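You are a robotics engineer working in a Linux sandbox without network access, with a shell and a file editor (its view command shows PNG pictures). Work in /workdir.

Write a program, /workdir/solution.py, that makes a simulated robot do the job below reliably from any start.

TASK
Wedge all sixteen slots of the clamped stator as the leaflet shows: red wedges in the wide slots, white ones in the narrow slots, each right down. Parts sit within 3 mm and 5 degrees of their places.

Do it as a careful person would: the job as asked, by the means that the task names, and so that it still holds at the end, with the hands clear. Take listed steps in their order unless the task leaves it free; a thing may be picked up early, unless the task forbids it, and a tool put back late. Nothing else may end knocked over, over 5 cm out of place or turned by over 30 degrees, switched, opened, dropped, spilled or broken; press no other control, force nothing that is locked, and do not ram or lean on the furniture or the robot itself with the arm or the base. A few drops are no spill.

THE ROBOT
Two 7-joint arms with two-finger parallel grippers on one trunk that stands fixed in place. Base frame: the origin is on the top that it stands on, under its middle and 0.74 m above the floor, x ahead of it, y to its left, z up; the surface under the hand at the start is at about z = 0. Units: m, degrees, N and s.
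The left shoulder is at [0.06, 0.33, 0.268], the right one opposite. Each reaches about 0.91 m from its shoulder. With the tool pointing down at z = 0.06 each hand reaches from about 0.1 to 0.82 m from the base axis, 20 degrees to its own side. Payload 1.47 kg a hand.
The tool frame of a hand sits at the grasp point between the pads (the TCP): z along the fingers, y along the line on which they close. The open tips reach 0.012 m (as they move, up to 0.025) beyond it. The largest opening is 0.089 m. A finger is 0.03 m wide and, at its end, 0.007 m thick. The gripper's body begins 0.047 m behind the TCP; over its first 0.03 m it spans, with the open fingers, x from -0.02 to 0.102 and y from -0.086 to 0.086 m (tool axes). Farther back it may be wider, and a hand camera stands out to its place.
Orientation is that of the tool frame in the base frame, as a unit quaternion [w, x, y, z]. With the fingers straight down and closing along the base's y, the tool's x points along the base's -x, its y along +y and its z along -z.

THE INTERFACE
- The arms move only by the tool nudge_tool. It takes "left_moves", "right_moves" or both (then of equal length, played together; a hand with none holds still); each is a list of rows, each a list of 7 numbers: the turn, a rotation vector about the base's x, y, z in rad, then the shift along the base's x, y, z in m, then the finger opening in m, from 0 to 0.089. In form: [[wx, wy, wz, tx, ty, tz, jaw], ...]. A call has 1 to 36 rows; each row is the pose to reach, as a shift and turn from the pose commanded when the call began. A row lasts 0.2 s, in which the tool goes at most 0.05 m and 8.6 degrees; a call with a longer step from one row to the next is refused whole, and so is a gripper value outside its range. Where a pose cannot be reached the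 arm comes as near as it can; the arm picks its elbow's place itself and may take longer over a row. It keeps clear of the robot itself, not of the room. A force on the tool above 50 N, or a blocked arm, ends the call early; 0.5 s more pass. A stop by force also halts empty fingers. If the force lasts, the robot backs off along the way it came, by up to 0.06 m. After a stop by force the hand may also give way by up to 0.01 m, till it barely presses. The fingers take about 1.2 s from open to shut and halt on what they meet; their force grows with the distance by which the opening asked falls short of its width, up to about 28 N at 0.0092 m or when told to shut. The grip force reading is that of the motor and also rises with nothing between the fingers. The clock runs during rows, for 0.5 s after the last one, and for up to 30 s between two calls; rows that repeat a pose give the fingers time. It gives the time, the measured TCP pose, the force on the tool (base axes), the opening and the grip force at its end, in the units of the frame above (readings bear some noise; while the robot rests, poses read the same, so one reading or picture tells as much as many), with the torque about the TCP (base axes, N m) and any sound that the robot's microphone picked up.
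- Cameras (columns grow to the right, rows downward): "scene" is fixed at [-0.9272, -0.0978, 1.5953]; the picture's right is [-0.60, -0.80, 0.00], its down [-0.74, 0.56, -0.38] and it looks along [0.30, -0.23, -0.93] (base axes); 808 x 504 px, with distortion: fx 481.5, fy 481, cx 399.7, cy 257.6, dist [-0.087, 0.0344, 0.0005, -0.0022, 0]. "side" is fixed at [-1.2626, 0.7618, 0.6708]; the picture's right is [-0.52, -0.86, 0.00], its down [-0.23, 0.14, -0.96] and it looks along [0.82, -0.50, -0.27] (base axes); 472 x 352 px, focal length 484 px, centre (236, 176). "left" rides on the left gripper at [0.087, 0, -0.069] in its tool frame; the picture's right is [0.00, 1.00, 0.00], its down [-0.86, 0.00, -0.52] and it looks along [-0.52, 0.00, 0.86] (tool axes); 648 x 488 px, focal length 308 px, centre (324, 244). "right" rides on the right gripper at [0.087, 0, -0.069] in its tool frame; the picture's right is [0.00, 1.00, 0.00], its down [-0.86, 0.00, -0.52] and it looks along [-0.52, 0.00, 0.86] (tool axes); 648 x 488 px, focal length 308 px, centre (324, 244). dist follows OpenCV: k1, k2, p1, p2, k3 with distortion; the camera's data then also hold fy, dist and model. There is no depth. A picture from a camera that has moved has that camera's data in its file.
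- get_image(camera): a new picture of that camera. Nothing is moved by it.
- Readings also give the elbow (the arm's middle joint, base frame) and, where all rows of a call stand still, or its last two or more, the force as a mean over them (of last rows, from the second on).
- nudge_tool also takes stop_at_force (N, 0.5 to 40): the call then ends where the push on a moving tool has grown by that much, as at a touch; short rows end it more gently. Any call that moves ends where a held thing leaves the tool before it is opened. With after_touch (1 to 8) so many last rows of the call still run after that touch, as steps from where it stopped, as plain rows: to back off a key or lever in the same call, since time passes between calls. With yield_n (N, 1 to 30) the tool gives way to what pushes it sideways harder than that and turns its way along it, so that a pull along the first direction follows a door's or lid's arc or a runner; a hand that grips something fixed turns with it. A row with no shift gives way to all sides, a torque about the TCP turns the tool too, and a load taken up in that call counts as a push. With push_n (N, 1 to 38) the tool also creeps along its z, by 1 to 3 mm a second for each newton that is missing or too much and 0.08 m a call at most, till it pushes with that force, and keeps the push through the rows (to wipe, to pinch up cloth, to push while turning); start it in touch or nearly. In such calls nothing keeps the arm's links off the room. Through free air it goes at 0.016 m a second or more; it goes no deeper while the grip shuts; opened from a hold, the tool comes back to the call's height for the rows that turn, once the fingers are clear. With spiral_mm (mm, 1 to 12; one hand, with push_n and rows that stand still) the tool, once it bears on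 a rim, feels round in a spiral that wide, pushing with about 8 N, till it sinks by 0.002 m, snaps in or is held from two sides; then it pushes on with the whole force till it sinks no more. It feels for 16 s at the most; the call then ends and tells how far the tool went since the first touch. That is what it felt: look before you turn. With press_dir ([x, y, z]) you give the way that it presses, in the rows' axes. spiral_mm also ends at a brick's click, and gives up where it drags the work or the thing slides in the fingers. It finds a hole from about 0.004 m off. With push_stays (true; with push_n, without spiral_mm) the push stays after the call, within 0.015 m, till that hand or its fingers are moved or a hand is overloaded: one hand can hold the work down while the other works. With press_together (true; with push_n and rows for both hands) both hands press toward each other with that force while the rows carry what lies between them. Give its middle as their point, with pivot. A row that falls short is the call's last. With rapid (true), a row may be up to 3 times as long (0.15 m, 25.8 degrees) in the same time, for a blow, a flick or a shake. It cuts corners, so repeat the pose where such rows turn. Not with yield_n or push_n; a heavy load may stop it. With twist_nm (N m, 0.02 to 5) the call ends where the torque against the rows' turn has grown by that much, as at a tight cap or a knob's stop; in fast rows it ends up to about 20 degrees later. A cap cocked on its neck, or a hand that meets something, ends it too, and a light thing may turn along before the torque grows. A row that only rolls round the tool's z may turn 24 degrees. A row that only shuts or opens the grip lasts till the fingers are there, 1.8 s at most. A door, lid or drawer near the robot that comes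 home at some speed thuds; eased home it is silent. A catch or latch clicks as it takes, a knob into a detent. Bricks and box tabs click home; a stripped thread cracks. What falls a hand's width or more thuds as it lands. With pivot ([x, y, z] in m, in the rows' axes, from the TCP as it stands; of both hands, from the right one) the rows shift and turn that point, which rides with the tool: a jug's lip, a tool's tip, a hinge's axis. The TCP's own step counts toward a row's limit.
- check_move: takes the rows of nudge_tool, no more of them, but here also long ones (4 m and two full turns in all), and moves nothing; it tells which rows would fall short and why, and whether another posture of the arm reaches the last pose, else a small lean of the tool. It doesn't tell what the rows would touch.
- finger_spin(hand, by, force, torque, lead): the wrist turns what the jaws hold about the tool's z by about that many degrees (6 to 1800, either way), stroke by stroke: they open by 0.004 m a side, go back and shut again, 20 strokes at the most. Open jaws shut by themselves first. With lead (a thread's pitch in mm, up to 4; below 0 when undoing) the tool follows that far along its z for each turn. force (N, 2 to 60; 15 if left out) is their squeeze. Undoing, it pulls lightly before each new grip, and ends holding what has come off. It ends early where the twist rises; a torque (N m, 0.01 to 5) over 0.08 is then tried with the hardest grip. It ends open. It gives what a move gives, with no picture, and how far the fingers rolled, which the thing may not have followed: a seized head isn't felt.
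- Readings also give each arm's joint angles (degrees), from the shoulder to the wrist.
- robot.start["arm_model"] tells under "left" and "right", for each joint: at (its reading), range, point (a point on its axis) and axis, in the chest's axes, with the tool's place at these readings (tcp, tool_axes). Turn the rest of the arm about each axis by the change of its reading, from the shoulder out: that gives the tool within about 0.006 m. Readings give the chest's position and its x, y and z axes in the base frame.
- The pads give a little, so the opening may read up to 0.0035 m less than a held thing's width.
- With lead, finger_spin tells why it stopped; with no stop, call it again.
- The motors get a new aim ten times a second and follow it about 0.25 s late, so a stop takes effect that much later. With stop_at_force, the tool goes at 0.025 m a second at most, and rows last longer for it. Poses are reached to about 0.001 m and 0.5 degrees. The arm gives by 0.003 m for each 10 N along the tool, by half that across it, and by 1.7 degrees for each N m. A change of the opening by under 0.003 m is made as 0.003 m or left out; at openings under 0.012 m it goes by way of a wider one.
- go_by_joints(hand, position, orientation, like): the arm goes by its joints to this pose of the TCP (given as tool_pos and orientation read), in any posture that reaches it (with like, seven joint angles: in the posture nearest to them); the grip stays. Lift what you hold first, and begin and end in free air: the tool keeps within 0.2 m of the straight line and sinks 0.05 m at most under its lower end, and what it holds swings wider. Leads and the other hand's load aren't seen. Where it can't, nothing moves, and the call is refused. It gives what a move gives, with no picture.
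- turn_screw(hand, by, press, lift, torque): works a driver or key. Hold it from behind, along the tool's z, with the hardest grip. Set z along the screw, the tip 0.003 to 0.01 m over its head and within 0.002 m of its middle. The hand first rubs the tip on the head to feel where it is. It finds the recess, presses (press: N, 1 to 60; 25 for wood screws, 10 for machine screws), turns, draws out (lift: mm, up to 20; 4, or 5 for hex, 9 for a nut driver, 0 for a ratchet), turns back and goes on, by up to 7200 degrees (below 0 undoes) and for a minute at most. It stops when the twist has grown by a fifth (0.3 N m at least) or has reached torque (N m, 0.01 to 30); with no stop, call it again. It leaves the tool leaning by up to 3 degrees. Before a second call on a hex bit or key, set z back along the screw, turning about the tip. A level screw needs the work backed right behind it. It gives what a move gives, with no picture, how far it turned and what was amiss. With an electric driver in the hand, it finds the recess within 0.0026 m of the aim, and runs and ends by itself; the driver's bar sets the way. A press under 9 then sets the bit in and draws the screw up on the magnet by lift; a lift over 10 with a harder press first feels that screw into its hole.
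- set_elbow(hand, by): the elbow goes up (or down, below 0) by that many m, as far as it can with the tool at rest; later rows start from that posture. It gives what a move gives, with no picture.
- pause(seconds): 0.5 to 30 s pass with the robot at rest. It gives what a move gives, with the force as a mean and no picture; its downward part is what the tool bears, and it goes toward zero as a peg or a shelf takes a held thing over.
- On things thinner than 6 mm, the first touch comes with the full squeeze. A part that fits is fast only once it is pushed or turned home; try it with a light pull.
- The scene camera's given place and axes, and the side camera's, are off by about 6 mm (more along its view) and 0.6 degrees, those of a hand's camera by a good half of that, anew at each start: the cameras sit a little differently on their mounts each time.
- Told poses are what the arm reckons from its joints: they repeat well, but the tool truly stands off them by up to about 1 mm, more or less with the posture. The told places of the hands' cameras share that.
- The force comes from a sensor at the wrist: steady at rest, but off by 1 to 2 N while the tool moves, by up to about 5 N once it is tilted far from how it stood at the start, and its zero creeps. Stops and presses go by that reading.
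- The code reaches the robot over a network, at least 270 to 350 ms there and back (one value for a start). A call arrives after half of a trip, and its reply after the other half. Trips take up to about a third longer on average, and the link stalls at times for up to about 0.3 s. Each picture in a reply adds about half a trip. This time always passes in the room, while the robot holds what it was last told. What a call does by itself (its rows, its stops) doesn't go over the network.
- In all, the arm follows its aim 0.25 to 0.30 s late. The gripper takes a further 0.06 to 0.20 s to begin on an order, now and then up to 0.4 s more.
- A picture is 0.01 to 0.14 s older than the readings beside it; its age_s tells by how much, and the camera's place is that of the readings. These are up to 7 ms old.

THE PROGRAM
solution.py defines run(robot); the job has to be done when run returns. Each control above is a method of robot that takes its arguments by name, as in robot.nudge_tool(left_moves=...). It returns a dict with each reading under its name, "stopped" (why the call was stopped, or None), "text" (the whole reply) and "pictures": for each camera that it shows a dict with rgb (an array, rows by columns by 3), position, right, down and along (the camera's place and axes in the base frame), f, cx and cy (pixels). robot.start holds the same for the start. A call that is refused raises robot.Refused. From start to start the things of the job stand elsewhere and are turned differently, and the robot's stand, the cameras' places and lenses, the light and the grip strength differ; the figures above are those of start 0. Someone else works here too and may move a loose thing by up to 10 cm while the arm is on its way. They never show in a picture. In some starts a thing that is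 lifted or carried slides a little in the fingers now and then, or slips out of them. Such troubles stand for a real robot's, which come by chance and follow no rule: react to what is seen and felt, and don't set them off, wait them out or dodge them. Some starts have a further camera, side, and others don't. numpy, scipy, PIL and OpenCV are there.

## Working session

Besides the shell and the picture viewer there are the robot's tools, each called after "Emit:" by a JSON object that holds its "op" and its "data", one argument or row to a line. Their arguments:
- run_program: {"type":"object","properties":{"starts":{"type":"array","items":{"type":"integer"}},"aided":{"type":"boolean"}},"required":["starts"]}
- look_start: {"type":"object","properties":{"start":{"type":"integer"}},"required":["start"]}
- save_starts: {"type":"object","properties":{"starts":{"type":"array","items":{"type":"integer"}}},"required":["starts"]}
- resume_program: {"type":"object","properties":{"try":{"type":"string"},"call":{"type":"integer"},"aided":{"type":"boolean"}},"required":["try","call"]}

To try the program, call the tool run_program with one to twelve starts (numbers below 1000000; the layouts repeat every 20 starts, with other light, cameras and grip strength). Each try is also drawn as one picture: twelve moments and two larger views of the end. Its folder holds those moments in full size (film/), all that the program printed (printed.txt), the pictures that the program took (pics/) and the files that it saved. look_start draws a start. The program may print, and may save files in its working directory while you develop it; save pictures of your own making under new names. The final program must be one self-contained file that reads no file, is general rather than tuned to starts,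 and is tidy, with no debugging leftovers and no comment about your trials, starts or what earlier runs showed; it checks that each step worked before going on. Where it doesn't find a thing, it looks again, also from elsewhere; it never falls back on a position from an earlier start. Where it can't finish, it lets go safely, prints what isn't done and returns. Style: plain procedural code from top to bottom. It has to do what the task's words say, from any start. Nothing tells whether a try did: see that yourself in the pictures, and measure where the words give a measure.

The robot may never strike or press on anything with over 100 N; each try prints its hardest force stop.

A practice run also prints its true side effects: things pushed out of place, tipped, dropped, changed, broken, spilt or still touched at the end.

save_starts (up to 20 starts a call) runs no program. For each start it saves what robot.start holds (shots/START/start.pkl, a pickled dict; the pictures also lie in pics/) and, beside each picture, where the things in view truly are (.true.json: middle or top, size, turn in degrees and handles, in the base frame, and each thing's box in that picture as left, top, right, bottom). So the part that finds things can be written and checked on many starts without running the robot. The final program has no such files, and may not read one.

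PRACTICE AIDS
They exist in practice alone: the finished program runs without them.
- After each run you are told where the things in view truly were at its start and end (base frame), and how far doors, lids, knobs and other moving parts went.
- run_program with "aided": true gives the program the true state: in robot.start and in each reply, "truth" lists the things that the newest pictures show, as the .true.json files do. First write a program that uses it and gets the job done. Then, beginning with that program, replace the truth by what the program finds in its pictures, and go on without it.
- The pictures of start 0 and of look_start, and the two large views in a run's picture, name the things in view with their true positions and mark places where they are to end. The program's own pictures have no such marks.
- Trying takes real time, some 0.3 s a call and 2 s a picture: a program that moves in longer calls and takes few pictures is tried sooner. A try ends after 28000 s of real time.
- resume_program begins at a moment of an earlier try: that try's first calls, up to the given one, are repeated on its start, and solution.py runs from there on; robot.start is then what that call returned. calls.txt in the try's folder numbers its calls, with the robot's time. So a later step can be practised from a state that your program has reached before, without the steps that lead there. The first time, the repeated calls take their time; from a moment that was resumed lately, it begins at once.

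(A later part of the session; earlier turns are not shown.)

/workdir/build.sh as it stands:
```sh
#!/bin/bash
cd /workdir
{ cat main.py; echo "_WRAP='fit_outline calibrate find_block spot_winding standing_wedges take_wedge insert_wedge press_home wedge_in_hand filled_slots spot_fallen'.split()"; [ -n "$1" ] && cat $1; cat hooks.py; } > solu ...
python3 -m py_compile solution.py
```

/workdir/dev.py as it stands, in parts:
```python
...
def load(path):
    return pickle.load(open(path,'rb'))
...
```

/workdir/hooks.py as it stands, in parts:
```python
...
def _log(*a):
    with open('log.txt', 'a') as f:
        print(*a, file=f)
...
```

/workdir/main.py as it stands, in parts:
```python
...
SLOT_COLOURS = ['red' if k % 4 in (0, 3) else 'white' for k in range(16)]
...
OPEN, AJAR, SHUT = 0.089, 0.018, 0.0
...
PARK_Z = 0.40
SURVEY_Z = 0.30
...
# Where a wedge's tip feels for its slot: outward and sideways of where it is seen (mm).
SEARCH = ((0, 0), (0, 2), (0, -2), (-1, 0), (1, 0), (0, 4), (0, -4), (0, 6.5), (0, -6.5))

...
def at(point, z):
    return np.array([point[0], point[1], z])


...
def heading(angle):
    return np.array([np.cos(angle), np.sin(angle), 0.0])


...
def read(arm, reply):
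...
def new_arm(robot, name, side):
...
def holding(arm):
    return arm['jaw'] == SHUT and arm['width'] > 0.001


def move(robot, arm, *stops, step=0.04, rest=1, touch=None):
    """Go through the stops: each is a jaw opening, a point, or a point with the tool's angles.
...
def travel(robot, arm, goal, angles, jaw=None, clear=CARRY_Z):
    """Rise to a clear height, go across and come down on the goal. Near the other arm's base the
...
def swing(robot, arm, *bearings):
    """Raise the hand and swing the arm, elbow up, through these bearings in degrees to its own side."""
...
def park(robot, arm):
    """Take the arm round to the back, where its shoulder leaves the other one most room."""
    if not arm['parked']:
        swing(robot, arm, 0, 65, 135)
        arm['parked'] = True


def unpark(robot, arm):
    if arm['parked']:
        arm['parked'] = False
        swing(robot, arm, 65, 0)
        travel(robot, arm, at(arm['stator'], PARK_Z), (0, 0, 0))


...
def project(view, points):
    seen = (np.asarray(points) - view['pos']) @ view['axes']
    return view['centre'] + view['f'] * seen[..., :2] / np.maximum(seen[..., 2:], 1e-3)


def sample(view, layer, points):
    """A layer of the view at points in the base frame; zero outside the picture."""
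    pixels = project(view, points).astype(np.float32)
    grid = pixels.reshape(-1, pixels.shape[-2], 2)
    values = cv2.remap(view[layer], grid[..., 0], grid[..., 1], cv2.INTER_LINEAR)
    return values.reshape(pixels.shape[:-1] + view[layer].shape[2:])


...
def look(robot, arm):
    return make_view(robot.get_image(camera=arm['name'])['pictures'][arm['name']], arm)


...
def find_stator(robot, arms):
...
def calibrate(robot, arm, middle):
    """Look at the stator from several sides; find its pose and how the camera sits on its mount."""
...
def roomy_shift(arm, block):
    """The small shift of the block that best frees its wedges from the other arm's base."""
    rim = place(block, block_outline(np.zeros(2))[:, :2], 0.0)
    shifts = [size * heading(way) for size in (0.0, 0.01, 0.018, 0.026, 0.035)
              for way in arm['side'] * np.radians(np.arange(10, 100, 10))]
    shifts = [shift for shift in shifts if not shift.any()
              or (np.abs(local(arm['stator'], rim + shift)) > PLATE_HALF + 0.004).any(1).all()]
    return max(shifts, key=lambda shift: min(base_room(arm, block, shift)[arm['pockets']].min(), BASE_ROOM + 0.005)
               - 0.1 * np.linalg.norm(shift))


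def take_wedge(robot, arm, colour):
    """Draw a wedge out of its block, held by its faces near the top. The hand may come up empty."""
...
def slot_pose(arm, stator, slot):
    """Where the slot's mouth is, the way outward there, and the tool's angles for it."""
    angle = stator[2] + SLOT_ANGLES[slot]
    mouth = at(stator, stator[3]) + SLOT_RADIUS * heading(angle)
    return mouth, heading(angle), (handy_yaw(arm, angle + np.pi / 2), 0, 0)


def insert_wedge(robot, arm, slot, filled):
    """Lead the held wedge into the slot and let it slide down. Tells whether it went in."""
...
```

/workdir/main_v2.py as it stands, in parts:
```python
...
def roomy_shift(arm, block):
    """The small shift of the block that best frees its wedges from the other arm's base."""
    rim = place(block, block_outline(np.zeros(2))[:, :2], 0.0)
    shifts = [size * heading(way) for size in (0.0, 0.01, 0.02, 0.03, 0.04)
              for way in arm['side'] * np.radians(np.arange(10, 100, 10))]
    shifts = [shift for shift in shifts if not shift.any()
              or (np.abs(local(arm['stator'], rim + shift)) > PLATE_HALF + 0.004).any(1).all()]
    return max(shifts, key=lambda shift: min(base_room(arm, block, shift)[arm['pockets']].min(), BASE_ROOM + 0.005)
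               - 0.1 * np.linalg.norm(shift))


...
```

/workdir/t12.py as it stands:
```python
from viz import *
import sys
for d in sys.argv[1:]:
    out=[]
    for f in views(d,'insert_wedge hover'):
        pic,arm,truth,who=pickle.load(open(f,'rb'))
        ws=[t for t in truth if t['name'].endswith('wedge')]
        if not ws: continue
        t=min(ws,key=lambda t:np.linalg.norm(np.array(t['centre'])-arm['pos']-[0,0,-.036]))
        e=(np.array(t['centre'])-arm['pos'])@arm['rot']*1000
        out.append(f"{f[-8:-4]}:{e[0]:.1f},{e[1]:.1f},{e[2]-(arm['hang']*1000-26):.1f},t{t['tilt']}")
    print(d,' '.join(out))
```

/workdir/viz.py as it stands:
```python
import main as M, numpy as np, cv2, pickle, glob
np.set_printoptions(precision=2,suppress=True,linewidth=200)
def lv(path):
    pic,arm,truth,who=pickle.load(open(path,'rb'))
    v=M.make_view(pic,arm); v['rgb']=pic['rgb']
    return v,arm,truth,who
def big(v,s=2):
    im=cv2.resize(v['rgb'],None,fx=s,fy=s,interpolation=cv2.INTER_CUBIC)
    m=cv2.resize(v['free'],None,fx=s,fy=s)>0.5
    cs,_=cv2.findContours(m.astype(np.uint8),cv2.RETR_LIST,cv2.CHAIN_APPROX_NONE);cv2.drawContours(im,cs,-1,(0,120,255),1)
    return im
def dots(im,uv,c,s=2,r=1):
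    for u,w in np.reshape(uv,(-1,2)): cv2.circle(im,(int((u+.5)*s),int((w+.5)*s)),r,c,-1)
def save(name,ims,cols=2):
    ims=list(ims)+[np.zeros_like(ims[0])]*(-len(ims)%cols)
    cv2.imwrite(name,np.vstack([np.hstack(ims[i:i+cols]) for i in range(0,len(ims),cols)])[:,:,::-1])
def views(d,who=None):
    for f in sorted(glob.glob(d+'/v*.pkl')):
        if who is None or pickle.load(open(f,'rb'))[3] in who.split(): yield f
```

```bash
cd /workdir && grep -vE "truth.*\), \(|press_home<.*the force on the tool changed" runs/014_start24/log.txt | sed -n '/^8[0-9] /,/^11[2-9] /p' | sed -E 's/the commanded pose.*//; s/<wedge_slots//' | cut -c1-330 | tail -32; python3 - <<'EOF'
import pickle
for t in pickle.load(open('runs/014_start24/truth.pkl','rb')):
    if t['name'].endswith('wedge') and t['tilt']>3: print(t)
EOF
python3 t12.py runs/014_start{8,12,15,24}; grep -h calibrated runs/014_*/log.txt; sed -n '/^17[0-9] /,/^183 /p' runs/014_start8/log.txt | cut -c1-150
```

```text
88 image right take_wedge
      fit colour [239.833  249.1019  55.6762   0.    ] 0.99
89 226.4 nudge r take_wedge [0.2359, 0.275, 0.0615] F [-0.7, 0.3, -0.1] w 0.018 [56, 44, 23, 84, -19, 55, 29]  
90 228.2 nudge r take_wedge [0.2359, 0.2751, 0.0615] F [-0.4, 0.5, 0.0] w 0.0029 [56, 44, 23, 84, -19, 55, 29]  
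91 230.1 nudge r take_wedge [0.2357, 0.275, 0.0917] F [-0.3, 0.6, -0.4] w 0.0029 [55, 41, 24, 83, -18, 58, 28]  
       take_wedge -> None
92 234.4 nudge r travel<insert_wedge [0.1886, 0.0527, 0.1452] F [-0.6, 0.6, 0.1] w 0.0029 [36, -7, 35, 138, 5, 47, -33]  
93 image right insert_wedge
      fit grey [225.5336  60.3084  -0.3195  69.8744] 0.93
94 238.6 nudge r insert_wedge [0.1887, 0.0531, 0.1109] F [-0.6, 0.8, 0.1] w 0.0029 [35, -2, 35, 140, 2, 41, -30]  
95 241.1 nudge r insert_wedge [0.1892, 0.053, 0.1359] F [-0.6, 0.6, -0.3] w 0.0128 [35, -6, 35, 138, 4, 46, -33]  
       insert_wedge -> True
       press_home -> None
97 250.2 nudge r travel<take_wedge [0.2136, 0.2428, 0.1001] F [-0.4, 0.5, 0.0] w 0.018 [52, 34, 28, 95, -18, 55, 31]  
98 image right take_wedge
      fit colour [240.1524 249.0613  55.6127   0.    ] 0.97
99 254.2 nudge r take_wedge [0.2141, 0.2432, 0.0619] F [-0.5, 0.9, -0.2] w 0.018 [53, 38, 26, 96, -20, 50, 32]  
100 256.3 nudge r take_wedge [0.2141, 0.2432, 0.0621] F [-0.6, 0.7, -0.1] w 0.0029 [53, 38, 26, 96, -20, 50, 32]  
101 258.1 nudge r take_wedge [0.2147, 0.243, 0.0918] F [-0.9, 0.7, -0.2] w 0.0029 [52, 35, 27, 95, -19, 54, 31]  
       take_wedge -> None
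102 263.2 nudge r travel<insert_wedge [0.2177, 0.0244, 0.1602] F [-0.4, 0.4, -0.3] w 0.0 [28, -13, 36, 140, 9, 50, -109] stopped in row 23 (right hand): the held thing left the tool; 
       insert_wedge -> False
103 268.5 nudge r travel<take_wedge [0.2135, 0.2932, 0.16] F [-0.3, 0.9, -0.1] w 0.018 [59, 39, 24, 75, -16, 68, 29]  right hand out of reach, approached as far as the arm can: row 20 (row 20: the arm would meet the other arm; short by 0.007 m and 0.0 degrees)
104 269.6 nudge r swing<park [0.2136, 0.2932, 0.16] F [-0.4, 0.8, -0.2] w 0.018 [59, 39, 24, 75, -16, 68, 29]  right hand out of reach, approached as far as the arm can: row 1 (row 1: the arm would meet the other arm; short by 0.04 m and 0.0 degrees)
105 273.6 go_by r swing<park [0.4896, -0.3304, 0.3994] F [-0.4, 0.6, -0.1] w 0.018 [3, -8, -2, 97, 0, 90, -119]  
106 276.7 go_by r swing<park [0.2423, -0.7193, 0.4001] F [-0.6, 1.0, -0.2] w 0.018 [-62, -7, -1, 96, 0, 90, -119]  
107 279.9 go_by r swing<park [-0.2442, -0.6347, 0.3997] F [-0.3, 0.5, -0.1] w 0.018 [-128, -7, -5, 97, 0, 90, -119]  
108 281.2 nudge l swing<unpark [-0.2434, 0.6343, 0.3996] F [-0.1, -0.2, -0.1] w 0.0889 [-129, -7, -5, 97, 0, 90, -119]  
109 284.3 go_by l swing<unpark [0.2412, 0.7196, 0.4003] F [-0.1, -0.1, 0.2] w 0.0889 [-63, -7, -1, 97, 0, 90, -119]  
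110 287.4 go_by l swing<unpark [0.4896, 0.3308, 0.4001] F [0.0, -0.2, 0.1] w 0.0889 [0, -7, 0, 97, 0, 90, -120]  
111 291.1 nudge l travel<unpark [0.2248, 0.0599, 0.3999] F [0.1, 0.0, 0.3] w 0.0889 [26, -32, 21, 115, 11, 95, -134]  
112 294.8 nudge l travel<survey<find_block [0.2246, -0.0403, 0.2998] F [-0.2, -0.1, 0.3] w 0.0889 [28, -1, 23, 107, 23, 92, -131]  
{'name': 'wide wedge', 'centre': [0.207, 0.294, 0.026], 'size': [0.008, 0.003, 0.052], 'yaw': -124.0, 'tilt': 5, 'foot_top_z': [0.0, 0.052]}
{'name': 'wide wedge', 'centre': [0.185, 0.263, 0.026], 'size': [0.008, 0.003, 0.052], 'yaw': -124.0, 'tilt': 5, 'foot_top_z': [0.0, 0.052]}
{'name': 'wide wedge', 'centre': [0.205, 0.048, 0.05], 'size': [0.008, 0.003, 0.052], 'yaw': 106.0, 'tilt': 23, 'foot_top_z': [0.026, 0.075]}
runs/014_start8 0051:-0.4,0.4,-0.6,t0 0061:-0.6,0.1,0.0,t0 0071:-1.0,0.7,-0.3,t0 0081:0.3,0.2,-0.8,t0 0091:-0.2,-0.3,0.3,t0 0101:-0.2,-0.2,-0.4,t0 0111:0.4,-0.1,-0.7,t0 0121:-0.3,-0.0,-0.3,t0 0143:-0.1,0.7,-0.1,t0 0153:-0.5,0.7,0.5,t0 0163:-0.6,0.1,0.4,t0 0173:-0.3,-0.6,0.3,t0 0191:0.0,0.4,-0.2,t0 0201:-0.9,0.5,0.6,t0 0211:-1.2,-0.4,-0.4,t0 0221:-1.4,-0.3,0.7,t0
runs/014_start12 0047:-1.2,0.0,-0.5,t0 0057:-1.2,-1.1,-0.9,t0 0067:-0.6,-0.6,-0.4,t1 0077:-0.5,-0.0,-0.1,t0 0087:-1.2,-0.1,-1.3,t0 0097:-0.5,-0.4,-1.0,t1 0107:-0.6,-1.1,-0.3,t0 0117:-0.3,0.4,-0.8,t0 0139:-1.3,0.7,0.2,t0 0149:-0.1,0.3,0.3,t0 0161:-0.4,0.9,0.1,t0 0171:0.3,0.2,0.2,t0 0181:-1.3,0.3,-0.0,t0 0191:-0.5,0.2,0.5,t0 0201:-0.9,0.7,0.3,t0 0211:-0.9,1.0,0.2,t0
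runs/014_start15 0047:-0.0,-0.2,-0.4,t0 0057:-1.2,0.0,-0.7,t0 0067:-0.5,-0.0,0.1,t0 0077:-0.6,0.1,-0.3,t0 0087:-1.6,0.6,-0.3,t1 0097:-0.7,-0.0,-0.6,t0 0107:0.3,0.3,0.3,t0 0117:-0.7,0.5,-0.2,t0 0139:-1.3,0.3,-0.3,t0 0149:-0.6,0.7,0.1,t0 0159:-0.1,-0.2,0.1,t0 0171:-1.1,0.4,-0.8,t0 0181:-0.3,-0.4,0.2,t0 0191:-0.2,-0.4,-0.2,t0 0201:-0.6,0.2,0.1,t0 0211:-0.4,-0.1,-0.2,t0
runs/014_start24 0053:-0.6,0.2,0.1,t0 0063:-0.3,-0.2,0.3,t0 0073:-0.4,0.0,-0.3,t0 0083:-0.6,-0.1,-0.2,t0 0093:-0.8,0.1,-0.3,t0 0120:-0.9,-0.0,0.3,t0 0130:0.7,0.2,-0.9,t0 0140:-0.6,0.6,-0.4,t0 0150:-0.2,0.1,-0.1,t0 0160:-0.7,-0.3,-0.3,t0 0170:0.3,0.5,0.2,t0 0181:1.2,-0.2,2.8,t0 0193:0.7,-0.1,0.3,t0
      calibrated [324.7877 -89.4972  -0.1643  69.9899] [ 4.1653  5.475  -0.5942  0.1196 -0.0055 -0.0407]
      calibrated [325.0491 -91.1025   0.0339  69.8695] [-1.1103  0.7701  0.4202  0.1378  0.1211 -0.0893]
      calibrated [326.1703   9.2189  -0.2198  70.1179] [ 0.2452  2.3358 -3.2255 -0.3025 -0.0078 -0.0934]
      calibrated [324.4352  10.8353  -0.0247  69.7624] [ 3.1346  3.5115 -3.7144  0.231   0.0999  0.0502]
      calibrated [324.2063  10.2892   0.0329  70.2451] [-1.2332  2.1162 -0.1592  0.0036 -0.0885 -0.02  ]
      calibrated [325.7106  10.3954  -0.0842  69.9642] [-1.7111 -3.0577 -4.5943 -0.0074  0.1951  0.0114]
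      calibrated [324.8716  59.268    0.2263  69.9745] [ 0.6306 -0.163  -7.3409 -0.2671 -0.2074  0.0409]
      calibrated [324.7902  60.6671  -0.1191  69.7935] [ 2.5693  0.4962 -2.4667 -0.0301  0.1571 -0.0489]
      calibrated [324.4293   9.9353  -0.0246  70.0029] [ 1.6143 -1.6276  7.6479  0.2628 -0.1415 -0.1544]
      calibrated [325.3516  10.7031   0.2217  69.829 ] [ 1.0829  4.469   1.8882  0.3222 -0.0233  0.023 ]
      calibrated [224.5005  59.9444  -0.0489  70.0448] [ 0.3796 -2.3533 -1.101   0.3051  0.0748  0.0834]
      calibrated [225.5249  60.209   -0.3195  69.8744] [-0.3902  3.9218  3.3659  0.1624 -0.0077 -0.1259]
      calibrated [325.2079 -40.1748  -0.522   69.9703] [-0.8008 -0.6305  2.7101  0.1118 -0.099  -0.1015]
      calibrated [324.6578 -39.6891  -0.0427  69.7637] [ 2.7802  2.8534 -1.9243 -0.0159 -0.2621 -0.0726]
      calibrated [325.1413  60.6125  -0.1439  70.0252] [ 1.026   2.9435 -2.8542 -0.2293 -0.1861 -0.105 ]
      calibrated [324.7592  59.6925  -0.0424  69.7367] [-1.6472 -1.312  -1.7398 -0.0342  0.0537  0.1256]
      calibrated [224.6617  10.3196  -0.1398  70.0027] [ 1.7665  0.6841 -0.2889  0.2009 -0.0366 -0.0644]
      calibrated [225.3249  10.1466   0.0743  69.9281] [2.5437 0.5613 3.7968 0.1424 0.0536 0.0155]
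      calibrated [323.5899   9.5128  -0.3202  69.912 ] [-1.2983  5.7858 -0.1325  0.4292 -0.096  -0.1242]
      calibrated [324.957    9.9743  -0.1177  69.7476] [ 0.9258  0.3324 -1.1542 -0.1854 -0.0549 -0.0753]
      calibrated [326.5954  10.9828   0.2571  70.1864] [ 0.3944 -0.3336  0.5332  0.2145  0.0334  0.106 ]
      calibrated [324.2228  10.174   -0.1346  69.8068] [-1.2469  0.2176  0.2615 -0.0773  0.0577  0.0178]
      calibrated [325.7855  10.2142   0.4073  69.8925] [-4.9105  0.839  -1.8692  0.1806  0.0618 -0.0083]
      calibrated [324.5444   9.9752   0.1954  69.6394] [ 1.0669  5.6929 -2.9858 -0.0599 -0.0761 -0.0221]
170 436.8 nudge l take_wedge<wedge_slots [0.3157, -0.1937, 0.0619] F [0.1, -0.1, -0.6] w 0.0029 [44, 35, 22, 99, -16, 48, 9]  
171 438.7 nudge l take_wedge<wedge_slots [0.3158, -0.1941, 0.092] F [0.0, 0.0, -0.7] w 0.0029 [44, 32, 23, 98, -15, 52, 8]  
       take_wedge -> None
172 442.6 nudge l travel<insert_wedge [0.2943, 0.0302, 0.1462] F [0.4, 0.1, -0.3] w 0.0029 [26, -11, 25, 142, 6, 47, -76]  
173 image left insert_wedge
      truth [('narr', [0.295, 0.03, 0.11], -124.0, 0)]
      fit grey [326.0842  10.3549   0.4073  69.8925] 0.81
174 445.7 nudge l insert_wedge<wedge_slots [0.2954, 0.0308, 0.1312] F [-0.6, 0.4, -0.2] w 0.0029 [26, -9, 25, 143, 6, 45, -76] stopped in row 9 (left 
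175 447.0 nudge l insert_wedge<wedge_slots [0.2949, 0.0308, 0.1369] F [0.1, -0.2, -0.4] w 0.0029 [26, -10, 25, 143, 6, 46, -76]  
176 449.2 nudge l insert_wedge<wedge_slots [0.2943, 0.0291, 0.1312] F [-0.4, 0.4, 0.5] w 0.0029 [26, -9, 25, 143, 6, 45, -75] stopped in row 7 (left h
177 450.4 nudge l insert_wedge<wedge_slots [0.294, 0.0296, 0.1363] F [0.6, -0.2, -0.4] w 0.0029 [26, -10, 25, 143, 6, 46, -76]  
178 452.8 nudge l insert_wedge<wedge_slots [0.2959, 0.032, 0.1319] F [0.4, 0.2, -0.2] w 0.0029 [26, -9, 25, 143, 6, 45, -76] stopped in row 7 (left ha
179 454.0 nudge l insert_wedge<wedge_slots [0.2954, 0.0323, 0.1367] F [0.3, -0.1, -0.8] w 0.0029 [26, -10, 25, 143, 6, 46, -76]  
180 456.1 nudge l insert_wedge<wedge_slots [0.2958, 0.0307, 0.1317] F [0.2, 0.0, -0.6] w 0.0029 [26, -9, 25, 143, 6, 45, -76] stopped in row 6 (left h
181 457.4 nudge l insert_wedge<wedge_slots [0.2955, 0.0309, 0.1374] F [0.0, 0.2, -0.4] w 0.0029 [26, -10, 25, 143, 6, 46, -76]  
182 460.6 nudge l insert_wedge<wedge_slots [0.2935, 0.0307, 0.1117] F [0.0, -0.3, -0.5] w 0.0029 [26, -7, 25, 145, 5, 41, -75]  
183 463.1 nudge l insert_wedge<wedge_slots [0.2935, 0.0311, 0.1362] F [0.3, 0.4, -0.7] w 0.0128 [26, -10, 25, 143, 6, 45, -76]  
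```

```bash
cd /workdir && grep -l PARK runs/*/log.txt; grep -A9 "PARK -120 -5\|PARK -150" $(grep -l PARK runs/*/log.txt | tail -1) | cut -c1-150; grep -E "take_wedge" runs/013_start24/log.txt | grep nudge | sed -n 18,40p | cut -c1-200;  grep -E "take_wedge" runs/014_start24/log.txt | grep -E "nudge|fit" | head -8 | cut -c1-200
```

```text
runs/011_start1/log.txt
runs/012_start14/log.txt
PARK -120 -5 [-0.1794  0.7449  0.4416]
   -15 -117 [(0.15, ' arm'), (0.14, ' arm')]
   -35 -117 [(0.13, ' arm'), (0.12, ' arm')]
   -35 63 [(0.13, ' arm'), (0.12, ' arm')]
   -50 -71 [(0.16, ' arm'), (0.16, 'body')]
   -50 -251 [(0.11, ' arm'), (0.12, 'body')]
   -50 -100 [(0.14, ' arm'), (0.11, 'body')]
   -65 -251 [(0.12, ' arm'), (0.12, ' arm')]
   -65 -90 [(0.15, ' arm'), (0.15, 'body')]
11 42.1 go_by l _TEST<<module><_run_code [-0.3542, 0.5704, 0.4416] F [-0.6, -0.2, 0.9] w 0.0888 [-142, -5, -6, 90, 0, 84, -119]  head pan, tilt: [8.4,
--
PARK -150 -5 [-0.3547  0.5696  0.4416]
   -15 -117 [(0.12, ' arm'), (0.13, 'body')]
   -35 -117 [(0.12, ' arm'), (0.12, 'body')]
   -35 63 [(0.12, ' arm'), (0.12, 'body')]
   -50 -71 [(0.15, ' arm'), (0.16, 'body')]
   -50 -251 [(0.12, ' arm'), (0.12, 'body')]
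   -50 -100 [(0.12, ' arm'), (0.11, ' arm')]
   -65 -251 [(0.13, ' arm'), (0.11, ' arm')]
   -65 -90 [(0.15, ' arm'), (0.15, 'body')]
13 50.0 go_by l _TEST<<module><_run_code [-0.1519, 0.6929, 0.272] F [-0.1, -0.4, -0.3] w 0.0888 [-118, 15, -2, 89, 0, 105, -120]  head pan, tilt: [8.4
61 163.5 nudge r take_wedge<wedge_slots [0.2412, 0.2728, 0.0921] F [-0.4, 0.3, -0.3] w 0.0029 [62, 39, 14, 84, -11, 57, 24]  
67 182.9 nudge r travel<take_wedge [0.2192, 0.2413, 0.0997] F [-0.2, 0.4, 0.2] w 0.018 [58, 32, 19, 95, -12, 53, 27]  
69 186.5 nudge r take_wedge<wedge_slots [0.2195, 0.2409, 0.062] F [-0.3, 0.5, 0.0] w 0.018 [59, 36, 18, 96, -14, 49, 28]  
70 189.3 nudge r take_wedge<wedge_slots [0.2195, 0.2412, 0.0925] F [-0.3, 0.3, 0.1] w 0.0029 [58, 33, 19, 95, -13, 53, 27]  
76 209.6 nudge r travel<take_wedge [0.2111, 0.2927, 0.0995] F [-0.5, 0.5, 0.1] w 0.018 [62, 42, 19, 79, -15, 60, 29]  
78 213.1 nudge r take_wedge<wedge_slots [0.2116, 0.293, 0.0617] F [-0.4, 0.5, 0.1] w 0.018 [62, 45, 18, 80, -16, 56, 29]  
79 216.0 nudge r take_wedge<wedge_slots [0.2108, 0.293, 0.0924] F [-0.5, 0.7, -0.1] w 0.0029 [62, 43, 19, 79, -15, 59, 29]  
85 240.3 nudge r travel<take_wedge [0.1895, 0.2622, 0.0995] F [-0.6, 0.4, 0.0] w 0.018 [58, 36, 24, 91, -17, 56, 32]  
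87 243.8 nudge r take_wedge<wedge_slots [0.1892, 0.2623, 0.0613] F [-0.8, 0.6, 0.1] w 0.018 [59, 39, 23, 92, -18, 51, 33]  
88 246.7 nudge r take_wedge<wedge_slots [0.1898, 0.262, 0.0919] F [-0.5, 0.6, -0.2] w 0.0029 [58, 36, 23, 91, -17, 55, 33]  
116 323.8 nudge l travel<take_wedge [0.2348, -0.1484, 0.0999] F [0.1, 0.0, 0.0] w 0.0176 [40, 19, 31, 117, -14, 46, -37]  
118 327.3 nudge l take_wedge<wedge_slots [0.2368, -0.1509, 0.0622] F [-0.1, 0.0, 0.1] w 0.0176 [41, 24, 29, 117, -17, 41, -35]  
119 330.2 nudge l take_wedge<wedge_slots [0.2367, -0.1507, 0.0921] F [0.2, -0.1, -0.2] w 0.0029 [40, 21, 31, 117, -15, 45, -36]  
125 350.0 nudge l travel<take_wedge [0.2047, -0.1349, 0.0998] F [-0.1, 0.0, 0.0] w 0.018 [40, 15, 33, 122, -12, 44, -35]  
127 353.5 nudge l take_wedge<wedge_slots [0.2044, -0.1341, 0.0623] F [-0.1, -0.1, -0.2] w 0.018 [42, 20, 31, 124, -16, 39, -32]  
128 356.4 nudge l take_wedge<wedge_slots [0.2046, -0.1336, 0.0922] F [0.0, -0.3, -0.1] w 0.0029 [40, 16, 32, 123, -13, 43, -35]  
134 377.2 nudge l travel<take_wedge [0.1401, -0.1012, 0.0996] F [-0.2, 0.0, -0.3] w 0.018 [43, 6, 35, 133, -6, 41, -33]  
136 380.7 nudge l take_wedge<wedge_slots [0.1391, -0.1013, 0.0616] F [0.2, -0.1, -0.2] w 0.018 [45, 12, 33, 134, -12, 35, -28]  
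137 383.6 nudge l take_wedge<wedge_slots [0.139, -0.1012, 0.092] F [-0.3, 0.2, -0.4] w 0.0029 [44, 7, 35, 133, -7, 40, -32]  
143 402.0 nudge l travel<take_wedge [0.1712, -0.1173, 0.1] F [0.1, -0.2, 0.1] w 0.018 [44, 10, 32, 128, -8, 42, -35]  
145 405.6 nudge l take_wedge<wedge_slots [0.1715, -0.1167, 0.0617] F [-0.2, 0.1, -0.1] w 0.018 [45, 16, 30, 129, -13, 37, -31]  
146 408.4 nudge l take_wedge<wedge_slots [0.1709, -0.1166, 0.0924] F [0.0, -0.1, -0.4] w 0.0029 [44, 11, 32, 129, -9, 41, -34]  
152 427.7 nudge l travel<take_wedge [0.2175, -0.1834, 0.1] F [0.0, 0.0, -0.2] w 0.018 [47, 24, 28, 110, -14, 48, -34]  
41 91.9 nudge r travel<take_wedge [0.2664, 0.2526, 0.0999] F [0.2, 0.0, -0.3] w 0.0185 [55, 37, 19, 87, -13, 57, 16]  
43 95.9 nudge r take_wedge<wedge_slots [0.2657, 0.2541, 0.0615] F [-0.2, 0.5, 0.2] w 0.0185 [56, 41, 18, 88, -15, 52, 16]  
44 98.0 nudge r take_wedge<wedge_slots [0.2657, 0.2541, 0.0617] F [-0.1, 0.1, 0.0] w 0.0029 [56, 41, 18, 88, -15, 52, 16]  
45 100.8 nudge r take_wedge<wedge_slots [0.2962, 0.2359, 0.0616] F [-0.6, 0.2, 0.1] w 0.0029 [53, 39, 18, 90, -14, 51, 13]  
46 102.5 nudge r take_wedge<wedge_slots [0.2962, 0.2359, 0.0616] F [0.1, 0.3, 0.1] w 0.018 [53, 39, 18, 90, -14, 52, 13]  
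47 105.4 nudge r travel<take_wedge [0.2964, 0.2364, 0.0996] F [0.3, 0.0, -0.1] w 0.018 [52, 36, 18, 89, -13, 56, 12]  
49 109.3 nudge r take_wedge<wedge_slots [0.2963, 0.2348, 0.0623] F [-0.3, 0.1, -0.1] w 0.018 [53, 39, 16, 90, -13, 51, 19]  
50 111.1 nudge r take_wedge<wedge_slots [0.2961, 0.2347, 0.0622] F [0.1, 0.1, 0.1] w 0.0033 [53, 39, 16, 90, -13, 51, 19]  
```

View /workdir/runs/014_start24/film.png

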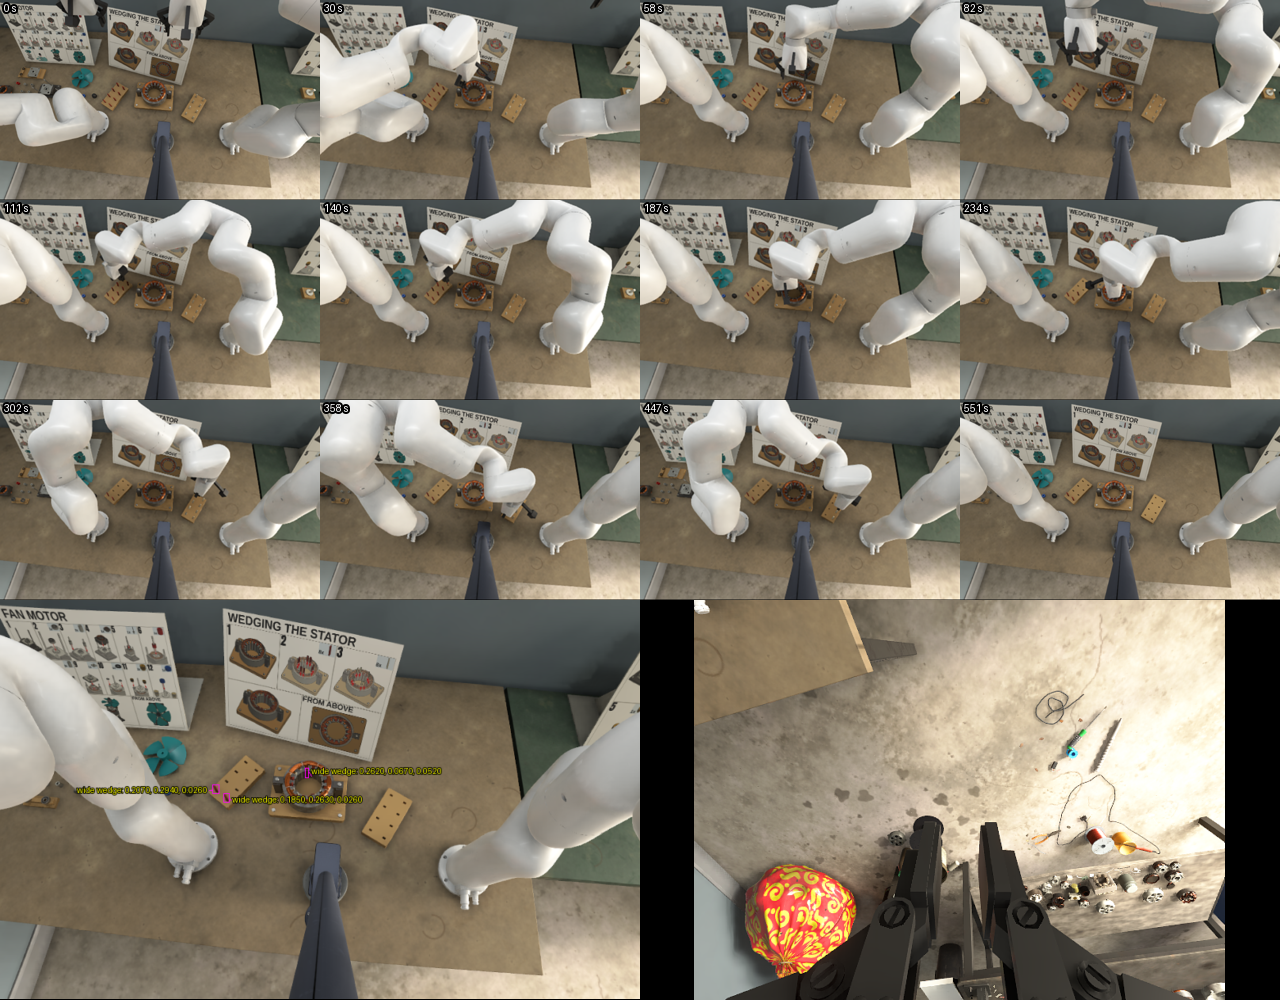

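```bash
cd /workdir && cat > t17.py <<'EOF'
from viz import *
ims=[]
for f in ['runs/014_start8/v0173.pkl','runs/014_start8/v0221.pkl','runs/014_start8/v0111.pkl','runs/014_start12/v0149.pkl','runs/014_start15/v0159.pkl','runs/014_start15/v0087.pkl','runs/014_start24/v0181.pkl','runs/014_start7/v0047.pkl']:
    v,arm,truth,who=lv(f)
    P=lambda p:M.project(v,arm['pos']+np.array(p)@arm['rot'].T)
    im=cv2.resize(v['rgb'],None,fx=3,fy=3,interpolation=cv2.INTER_CUBIC)
    dots(im,P([[.0035,0,z] for z in (.015,.025,.035,.045,.055,.062)]),(0,255,0),3)
    c=(P([.003,0,.04])*3).astype(int)
    ims.append(im[c[1]-190:c[1]+190,c[0]-150:c[0]+150])
save('view/a.png',ims,4)
EOF
python3 t17.py
```

```text
(no output)
```

View /workdir/view/a.png

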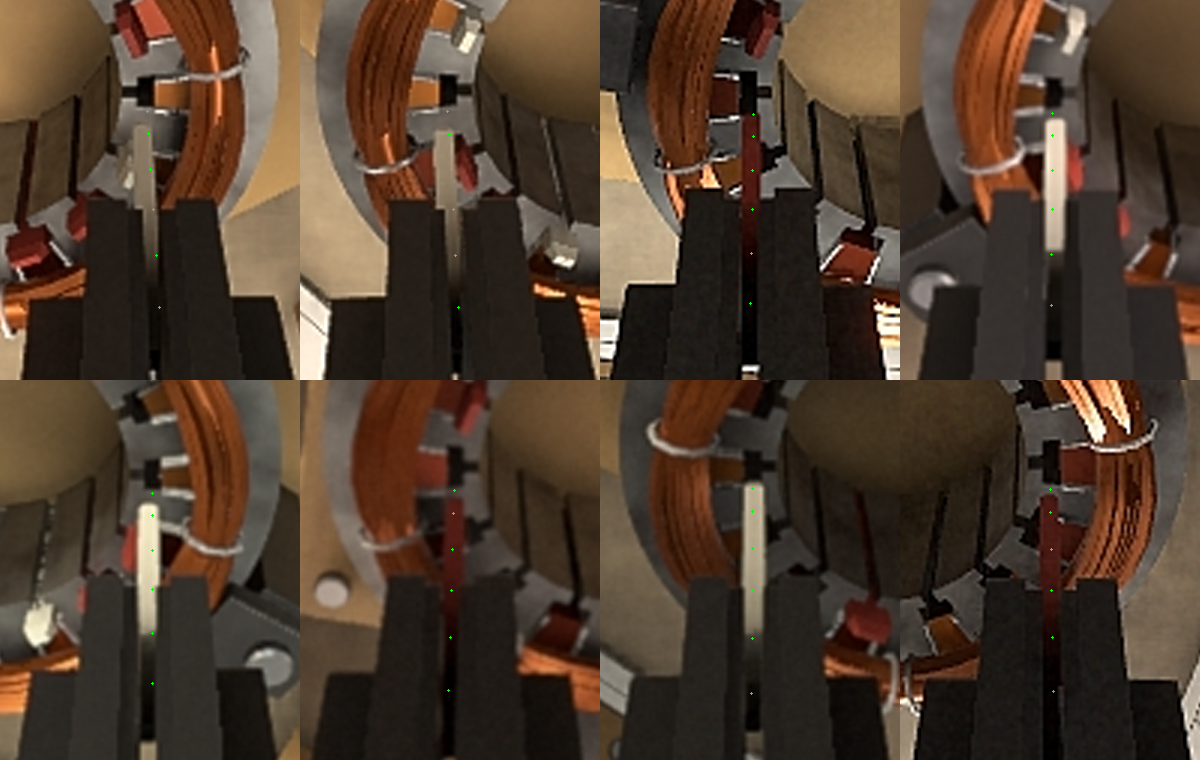

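```bash
cd /workdir && cat > t18.py <<'EOF'
from viz import *
import collections
def wedge_offset(view, arm):
    shifts = np.arange(-0.0025, 0.00251, 0.0001)
    z, y = np.meshgrid(np.linspace(0.030, arm['hang'] - 0.006, 20), shifts)
    def colour(side):
        return M.sample(view, 'colour', arm['pos'] + np.stack([0 * z + 0.0035, y + side, z], -1) @ arm['rot'].T)
    rise = [np.linalg.norm(colour(sign * 0.0009) - colour(sign * 0.0019), axis=2) for sign in (-1, 1)]
    score = np.tanh(np.array(rise) / 0.4).mean((0, 2))
    crest = np.clip(score - 0.85 * score.max(), 0, None)
    return crest @ shifts / crest.sum(), score.max()
for d in sorted(glob.glob('runs/01[34]_*')):
    o=collections.defaultdict(list)
    for f in views(d,'insert_wedge'):
        v,arm,truth,who=lv(f)
        if arm['width']<.001 or arm['jaw']>0 or arm['pos'][2]<.14: continue
        o[arm['name']].append(wedge_offset(v,arm))
    print(d[5:],*[f"{k[0]} {(np.array(x)[:8,0]*1e3).round(1)} {np.array(x)[:,1].min():.2f}" for k,x in o.items()])
EOF
python3 t18.py
```

```text
013_start10 l [-0.2 -0.1  0.3 -0.1 -0.2 -0.4  0.4] 0.91
013_start2 r [ 0.1  0.   0.2  0.2  0.1  0.1 -0. ] 0.76 l [ 0.4  0.3 -0.1  0.2  0.2  0.2] 0.86
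013_start24 r [0.  0.2 0.8 0.3 0.3 0.3 0.1] 0.78 l [0.1 0.3 0.1 0.4 0.4 0.2 0.2 0.2] 0.95
013_start31 r [-0.2] 0.54
013_start34 r [-0.1  0.1 -0.1 -0.1  0.4 -0.1 -0.3  0.4] 0.83 l [ 0.3 -0.1] 0.91
013_start5 r [ 0.1  0.2  0.1  0.4  0.6 -0.1 -0.2  0.3] 0.82 l [0.5 0.3 0.8 0.9 0.2 0.2 0.8 1.2] 0.95
013_start7 r [-0.2 -0.3  0.2 -0.2 -0.7  0.1 -0.  -0.6] 0.81 l [-0.5 -0.3] 0.96
013_start9 r [ 0.1 -0.1  0.2  0.2 -0.1  0.2  0.1  0.2] 0.84 l [ 0.   0.2 -0.2 -0.1  0.2  0.3] 0.91
014_start10 r [ 0.  -0.3  0.   0.9  0.3 -0.1 -0.4  0.3] 0.78
014_start12 r [-0.1 -0.2  0.3 -0.7 -0.4 -0.4 -0.1 -0.4] 0.77 l [-0.3  0.4 -1.  -0.8 -0.4  0.  -0.8 -0.7] 0.89
014_start13 r [0.4 0.9 0.3 0.3 0.2 0.9 0.5 0.2] 0.79 l [ 0.8  0.9 -0.   0.1  0.9  0.6 -0.3  0.6] 0.87
014_start15 r [-0.5  0.1 -0.2 -0.2 -0.1  0.1  0.4  0.1] 0.70 l [ 0.8  1.  -0.7 -0.4  0.2  0.6 -0.5 -0.4] 0.92
014_start16 r [ 0.5  0.  -0.1  0.1  0.3  0.   0.2  0.4] 0.81 l [ 0.5  0.3 -0.   0.2  0.2  0.  -0.   0.5] 0.89
014_start24 r [0.3 0.4 0.4 0.4 0.3] 0.83 l [0.5 0.1 0.5 0.3 0.5 0.3 0.2 0.5] 0.94
014_start3 r [-0.3  0.3  0.2 -0.3 -0.5  0.2 -0.3 -0.2] 0.79 l [-0.1 -0.2 -0.6 -0.3  0.2  0.3 -0.2 -0.5] 0.91
014_start31 r [ 0.  -0.2  0.1 -0.1 -0.1  0.1 -0.6  0.1] 0.81 l [-0.5 -0.8  0.5 -0.1 -0.8 -0.8  0.  -0.2] 0.86
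014_start34 r [ 0.2  0.  -0.4 -0.   0.  -0.3 -0.   0.3] 0.80 l [ 0.   0.2  0.3  0.4  0.4 -0.1  0.5  0.3] 0.79
014_start6 r [-0.4 -0.2  0.4  0.1 -0.3 -0.3 -0.3  0.2] 0.75 l [0.7 0.5 0.3 0.3 0.5 0.4 0.1 0.3] 0.88
014_start7 r [-0.1 -0.   0.3 -0.  -0.2  0.   0.4 -0.5] 0.81 l [-0.5 -0.4  0.1 -0.  -0.5 -0.6 -0.1] 0.80
014_start8 r [-0.3 -0.3  0.8 -0.1 -0.5 -0.2 -0.2  0. ] 0.85 l [-0.   0.3 -0.4  1.3  0.   0.3 -0.6 -0. ] 0.80
```

```bash
cd /workdir && python3 - <<'EOF'
from viz import *
for d in ['runs/014_start15','runs/014_start8']:
    for f in views(d,'insert_wedge'):
        v,arm,truth,who=lv(f)
        pic=pickle.load(open(f,'rb'))[0]
        if arm['name']=='left':
            p=arm['pos']+.05*arm['rot'][:,2]
            print(f[-8:],((p-v['told_pos'])@v['told_axes']*1e3),((v['told_pos']-arm['pos'])@arm['rot']*1e3),(arm['rot'].T@v['told_axes']).ravel()[[0,3,6,1,4,7]]*100,pic['position'],pic['right'],pic.get('age_s'))
print(pic.keys())
EOF
```

```text
0139.pkl [ -0.52  13.14 147.83] [ 87.47   0.58 -69.9 ] [ -0.14 100.    -0.05 -85.69  -0.14 -51.55] [0.4  0.01 0.22] [-0.83 -0.56  0.  ] 0.029
0149.pkl [ -0.81  12.71 147.33] [ 86.91   0.76 -69.65] [ -0.14 100.    -0.15 -85.66  -0.2  -51.6 ] [0.42 0.04 0.22] [-0.55 -0.83  0.  ] 0.048
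0159.pkl [  0.95  12.6  147.35] [ 87.02  -0.86 -69.58] [  0.01 100.     0.08 -85.58   0.05 -51.74] [0.23 0.04 0.22] [-0.56  0.83 -0.  ] 0.036
0171.pkl [  0.59  12.86 147.44] [ 87.11  -0.42 -69.65] [ -0.07 100.     0.09 -85.66  -0.02 -51.6 ] [0.25 0.01 0.22] [-0.83  0.55 -0.  ] 0.035
0181.pkl [  0.    12.99 147.5 ] [ 87.13   0.09 -69.72] [ -0.15 100.    -0.03 -85.7   -0.14 -51.53] [ 0.34 -0.03  0.22] [-0.83 -0.56  0.  ] 0.024
0191.pkl [ -0.44  12.85 147.53] [ 87.16   0.52 -69.71] [ -0.02 100.     0.05 -85.64   0.01 -51.62] [ 0.38 -0.02  0.22] [-0.56 -0.83  0.  ] 0.04
0201.pkl [  0.79  12.73 147.18] [ 86.86  -0.61 -69.5 ] [ -0.2  100.    -0.   -85.65  -0.17 -51.61] [ 0.27 -0.02  0.22] [-0.56  0.83 -0.  ] 0.045
0211.pkl [  0.59  13.13 147.78] [ 87.44  -0.48 -69.85] [  0.05 100.     0.13 -85.68   0.11 -51.56] [ 0.31 -0.03  0.22] [-0.83  0.55 -0.  ] 0.037
0143.pkl [  0.18  13.34 147.52] [ 87.54  -0.21 -69.48] [  0.14 100.     0.08 -85.66   0.16 -51.6 ] [ 0.41 -0.04  0.22] [-0.83 -0.56  0.  ] 0.034
0153.pkl [ -0.19  13.2  147.38] [ 87.33  -0.01 -69.45] [  0.14 100.    -0.06 -85.67   0.09 -51.58] [ 0.42 -0.01  0.21] [-0.55 -0.84 -0.  ] 0.032
0163.pkl [  1.06  12.02 146.76] [ 86.13  -0.88 -69.44] [  0.08 100.     0.21 -85.61   0.17 -51.68] [ 0.23 -0.01  0.22] [-0.57  0.82 -0.  ] 0.026
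0173.pkl [  1.09  12.29 147.05] [ 86.6   -1.12 -69.48] [  0.12 100.     0.07 -85.57   0.14 -51.74] [ 0.25 -0.04  0.22] [-0.84  0.55 -0.  ] 0.027
0191.pkl [  0.1   13.26 147.73] [ 87.47  -0.32 -69.78] [  0.1  100.    -0.11 -85.71   0.03 -51.52] [ 0.34 -0.08  0.22] [-0.83 -0.56 -0.  ] 0.033
0201.pkl [  0.1   12.97 147.57] [ 87.4   -0.21 -69.62] [  0.22 100.     0.07 -85.6    0.22 -51.7 ] [ 0.38 -0.07  0.22] [-0.55 -0.84  0.  ] 0.04
0211.pkl [  0.65  12.11 147.27] [ 86.51  -0.63 -69.8 ] [  0.1  100.     0.09 -85.6    0.14 -51.7 ] [ 0.28 -0.07  0.22] [-0.56  0.83 -0.  ] 0.044
0221.pkl [  0.83  12.37 147.09] [ 86.56  -0.74 -69.57] [  0.18 100.     0.21 -85.63   0.26 -51.65] [ 0.31 -0.08  0.21] [-0.83  0.55 -0.  ] 0.034
dict_keys(['position', 'right', 'down', 'along', 'f', 'cx', 'cy', 'age_s', 'rgb'])
```

```bash
cd /workdir && python3 - <<'EOF'
s=open('main.py').read()
def rep(a,b):
    global s
    assert s.count(a)==1,(s.count(a),a)
    s=s.replace(a,b)
rep("swing(robot, arm, 0, 65, 135)","swing(robot, arm, 0, 75, 150)")
rep("swing(robot, arm, 65, 0)","swing(robot, arm, 75, 0)")
rep("travel(robot, arm, at(arm['stator'], PARK_Z), (0, 0, 0))","travel(robot, arm, at(arm['stator'], SURVEY_Z), (0, 0, 0))")
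rep("(0.0, 0.01, 0.018, 0.026, 0.035)","(0.0, 0.01, 0.02, 0.03, 0.04)")
rep("BASE_ROOM + 0.005)","BASE_ROOM + 0.01)")
rep("SEARCH = ((0, 0), (0, 2), (0, -2), (-1, 0), (1, 0), (0, 4), (0, -4), (0, 6.5), (0, -6.5))",
"""SEARCH = ((0, 0), (0, 2), (0, -2), (1, 0), (-1, 0), (0, 4), (0, -4), (1, 2.5), (-1, 2.5), (1, -2.5), (-1, -2.5),
          (2, 0), (-2, 0), (0, 6.5), (0, -6.5))""")
open('main.py','w').write(s)
EOF
cat > x2.py <<'EOF'
def circle(robot, arm, point):
    for yaw, pitch in ((-30, 0), (30, 0), (90, 0), (150, 0), (60, 30)):
        yaw = arm['side'] * np.radians(yaw)
        travel(robot, arm, at(point, 0.16) + (0.04 if pitch else 0) * heading(yaw), (yaw, np.radians(pitch), 0), OPEN)
        look(robot, arm)
def _TEST(robot):
    rng = np.random.default_rng(int(1e4 * robot.start['left_tool_pos'][0]))
    right, left = new_arm(robot, 'right', -1), new_arm(robot, 'left', 1)
    filled = set()
    for arm in (left, right):
        swing(robot, arm, 0)
    middle = find_stator(robot, (right, left))
    swing(robot, right, 0)
    calibrate(robot, left, middle)
    park(robot, left)
    calibrate(robot, right, middle)
    for arm, helper, colour in ((right, left, 'red'), (left, right, 'white')):
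        arm['block'], arm['pockets'], arm['shifted'] = None, list(range(8)), False
        slots = [slot for slot in range(16) if SLOT_COLOURS[slot] == colour]
        park(robot, helper); unpark(robot, arm)
        n = 0
        for _ in range(14):
            if not arm['pockets']: break
            take_wedge(robot, arm, colour)
            if not holding(arm): continue
            slot = rng.choice([s for s in slots if s not in filled]); n += 1
            if n <= 4:
                if insert_wedge(robot, arm, slot, filled): filled.add(slot)
                continue
            mouth, out, angles = slot_pose(arm, arm['stator'], slot)
            a = at(arm['aim'], .16); b = at(mouth, .16)
            u = [rng.uniform(0, .3), rng.uniform(.3, .6), rng.uniform(.6, .9), rng.uniform(.9, 1.1)][n - 5]
            if u > 1:
                travel(robot, arm, at(mouth, .146), angles); move(robot, arm, .02, rest=3)
                p = b
            else:
                p = a + u * (b - a); ang = arm['angles'] + u * (np.array(angles) - arm['angles'])
                d = (b - a) / np.linalg.norm(b - a)
                travel(robot, arm, p - .03 * d, ang)
                rows = [[0, 0, 0, *(d * .02 * k), .03] for k in (1, 2, 3, 3)]
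                read(arm, robot.nudge_tool(**{arm['name'] + '_moves': np.array(rows).tolist()}))
                arm['aim'], arm['jaw'] = arm['pos'], .03
            _log('DROP', colour, round(u, 2), p)
            q = at(p, 0) - arm['other']; r = np.linalg.norm(q)
            p = arm['other'] + q * max(1, .24 / r); p[0] = min(p[0], arm['stator'][0] + .04)
            circle(robot, arm, p)
    travel(robot, arm, at(middle, .3), (0, .5, 0)); look(robot, arm)
EOF
./build.sh x2.py && echo ok
```

```text
ok
```

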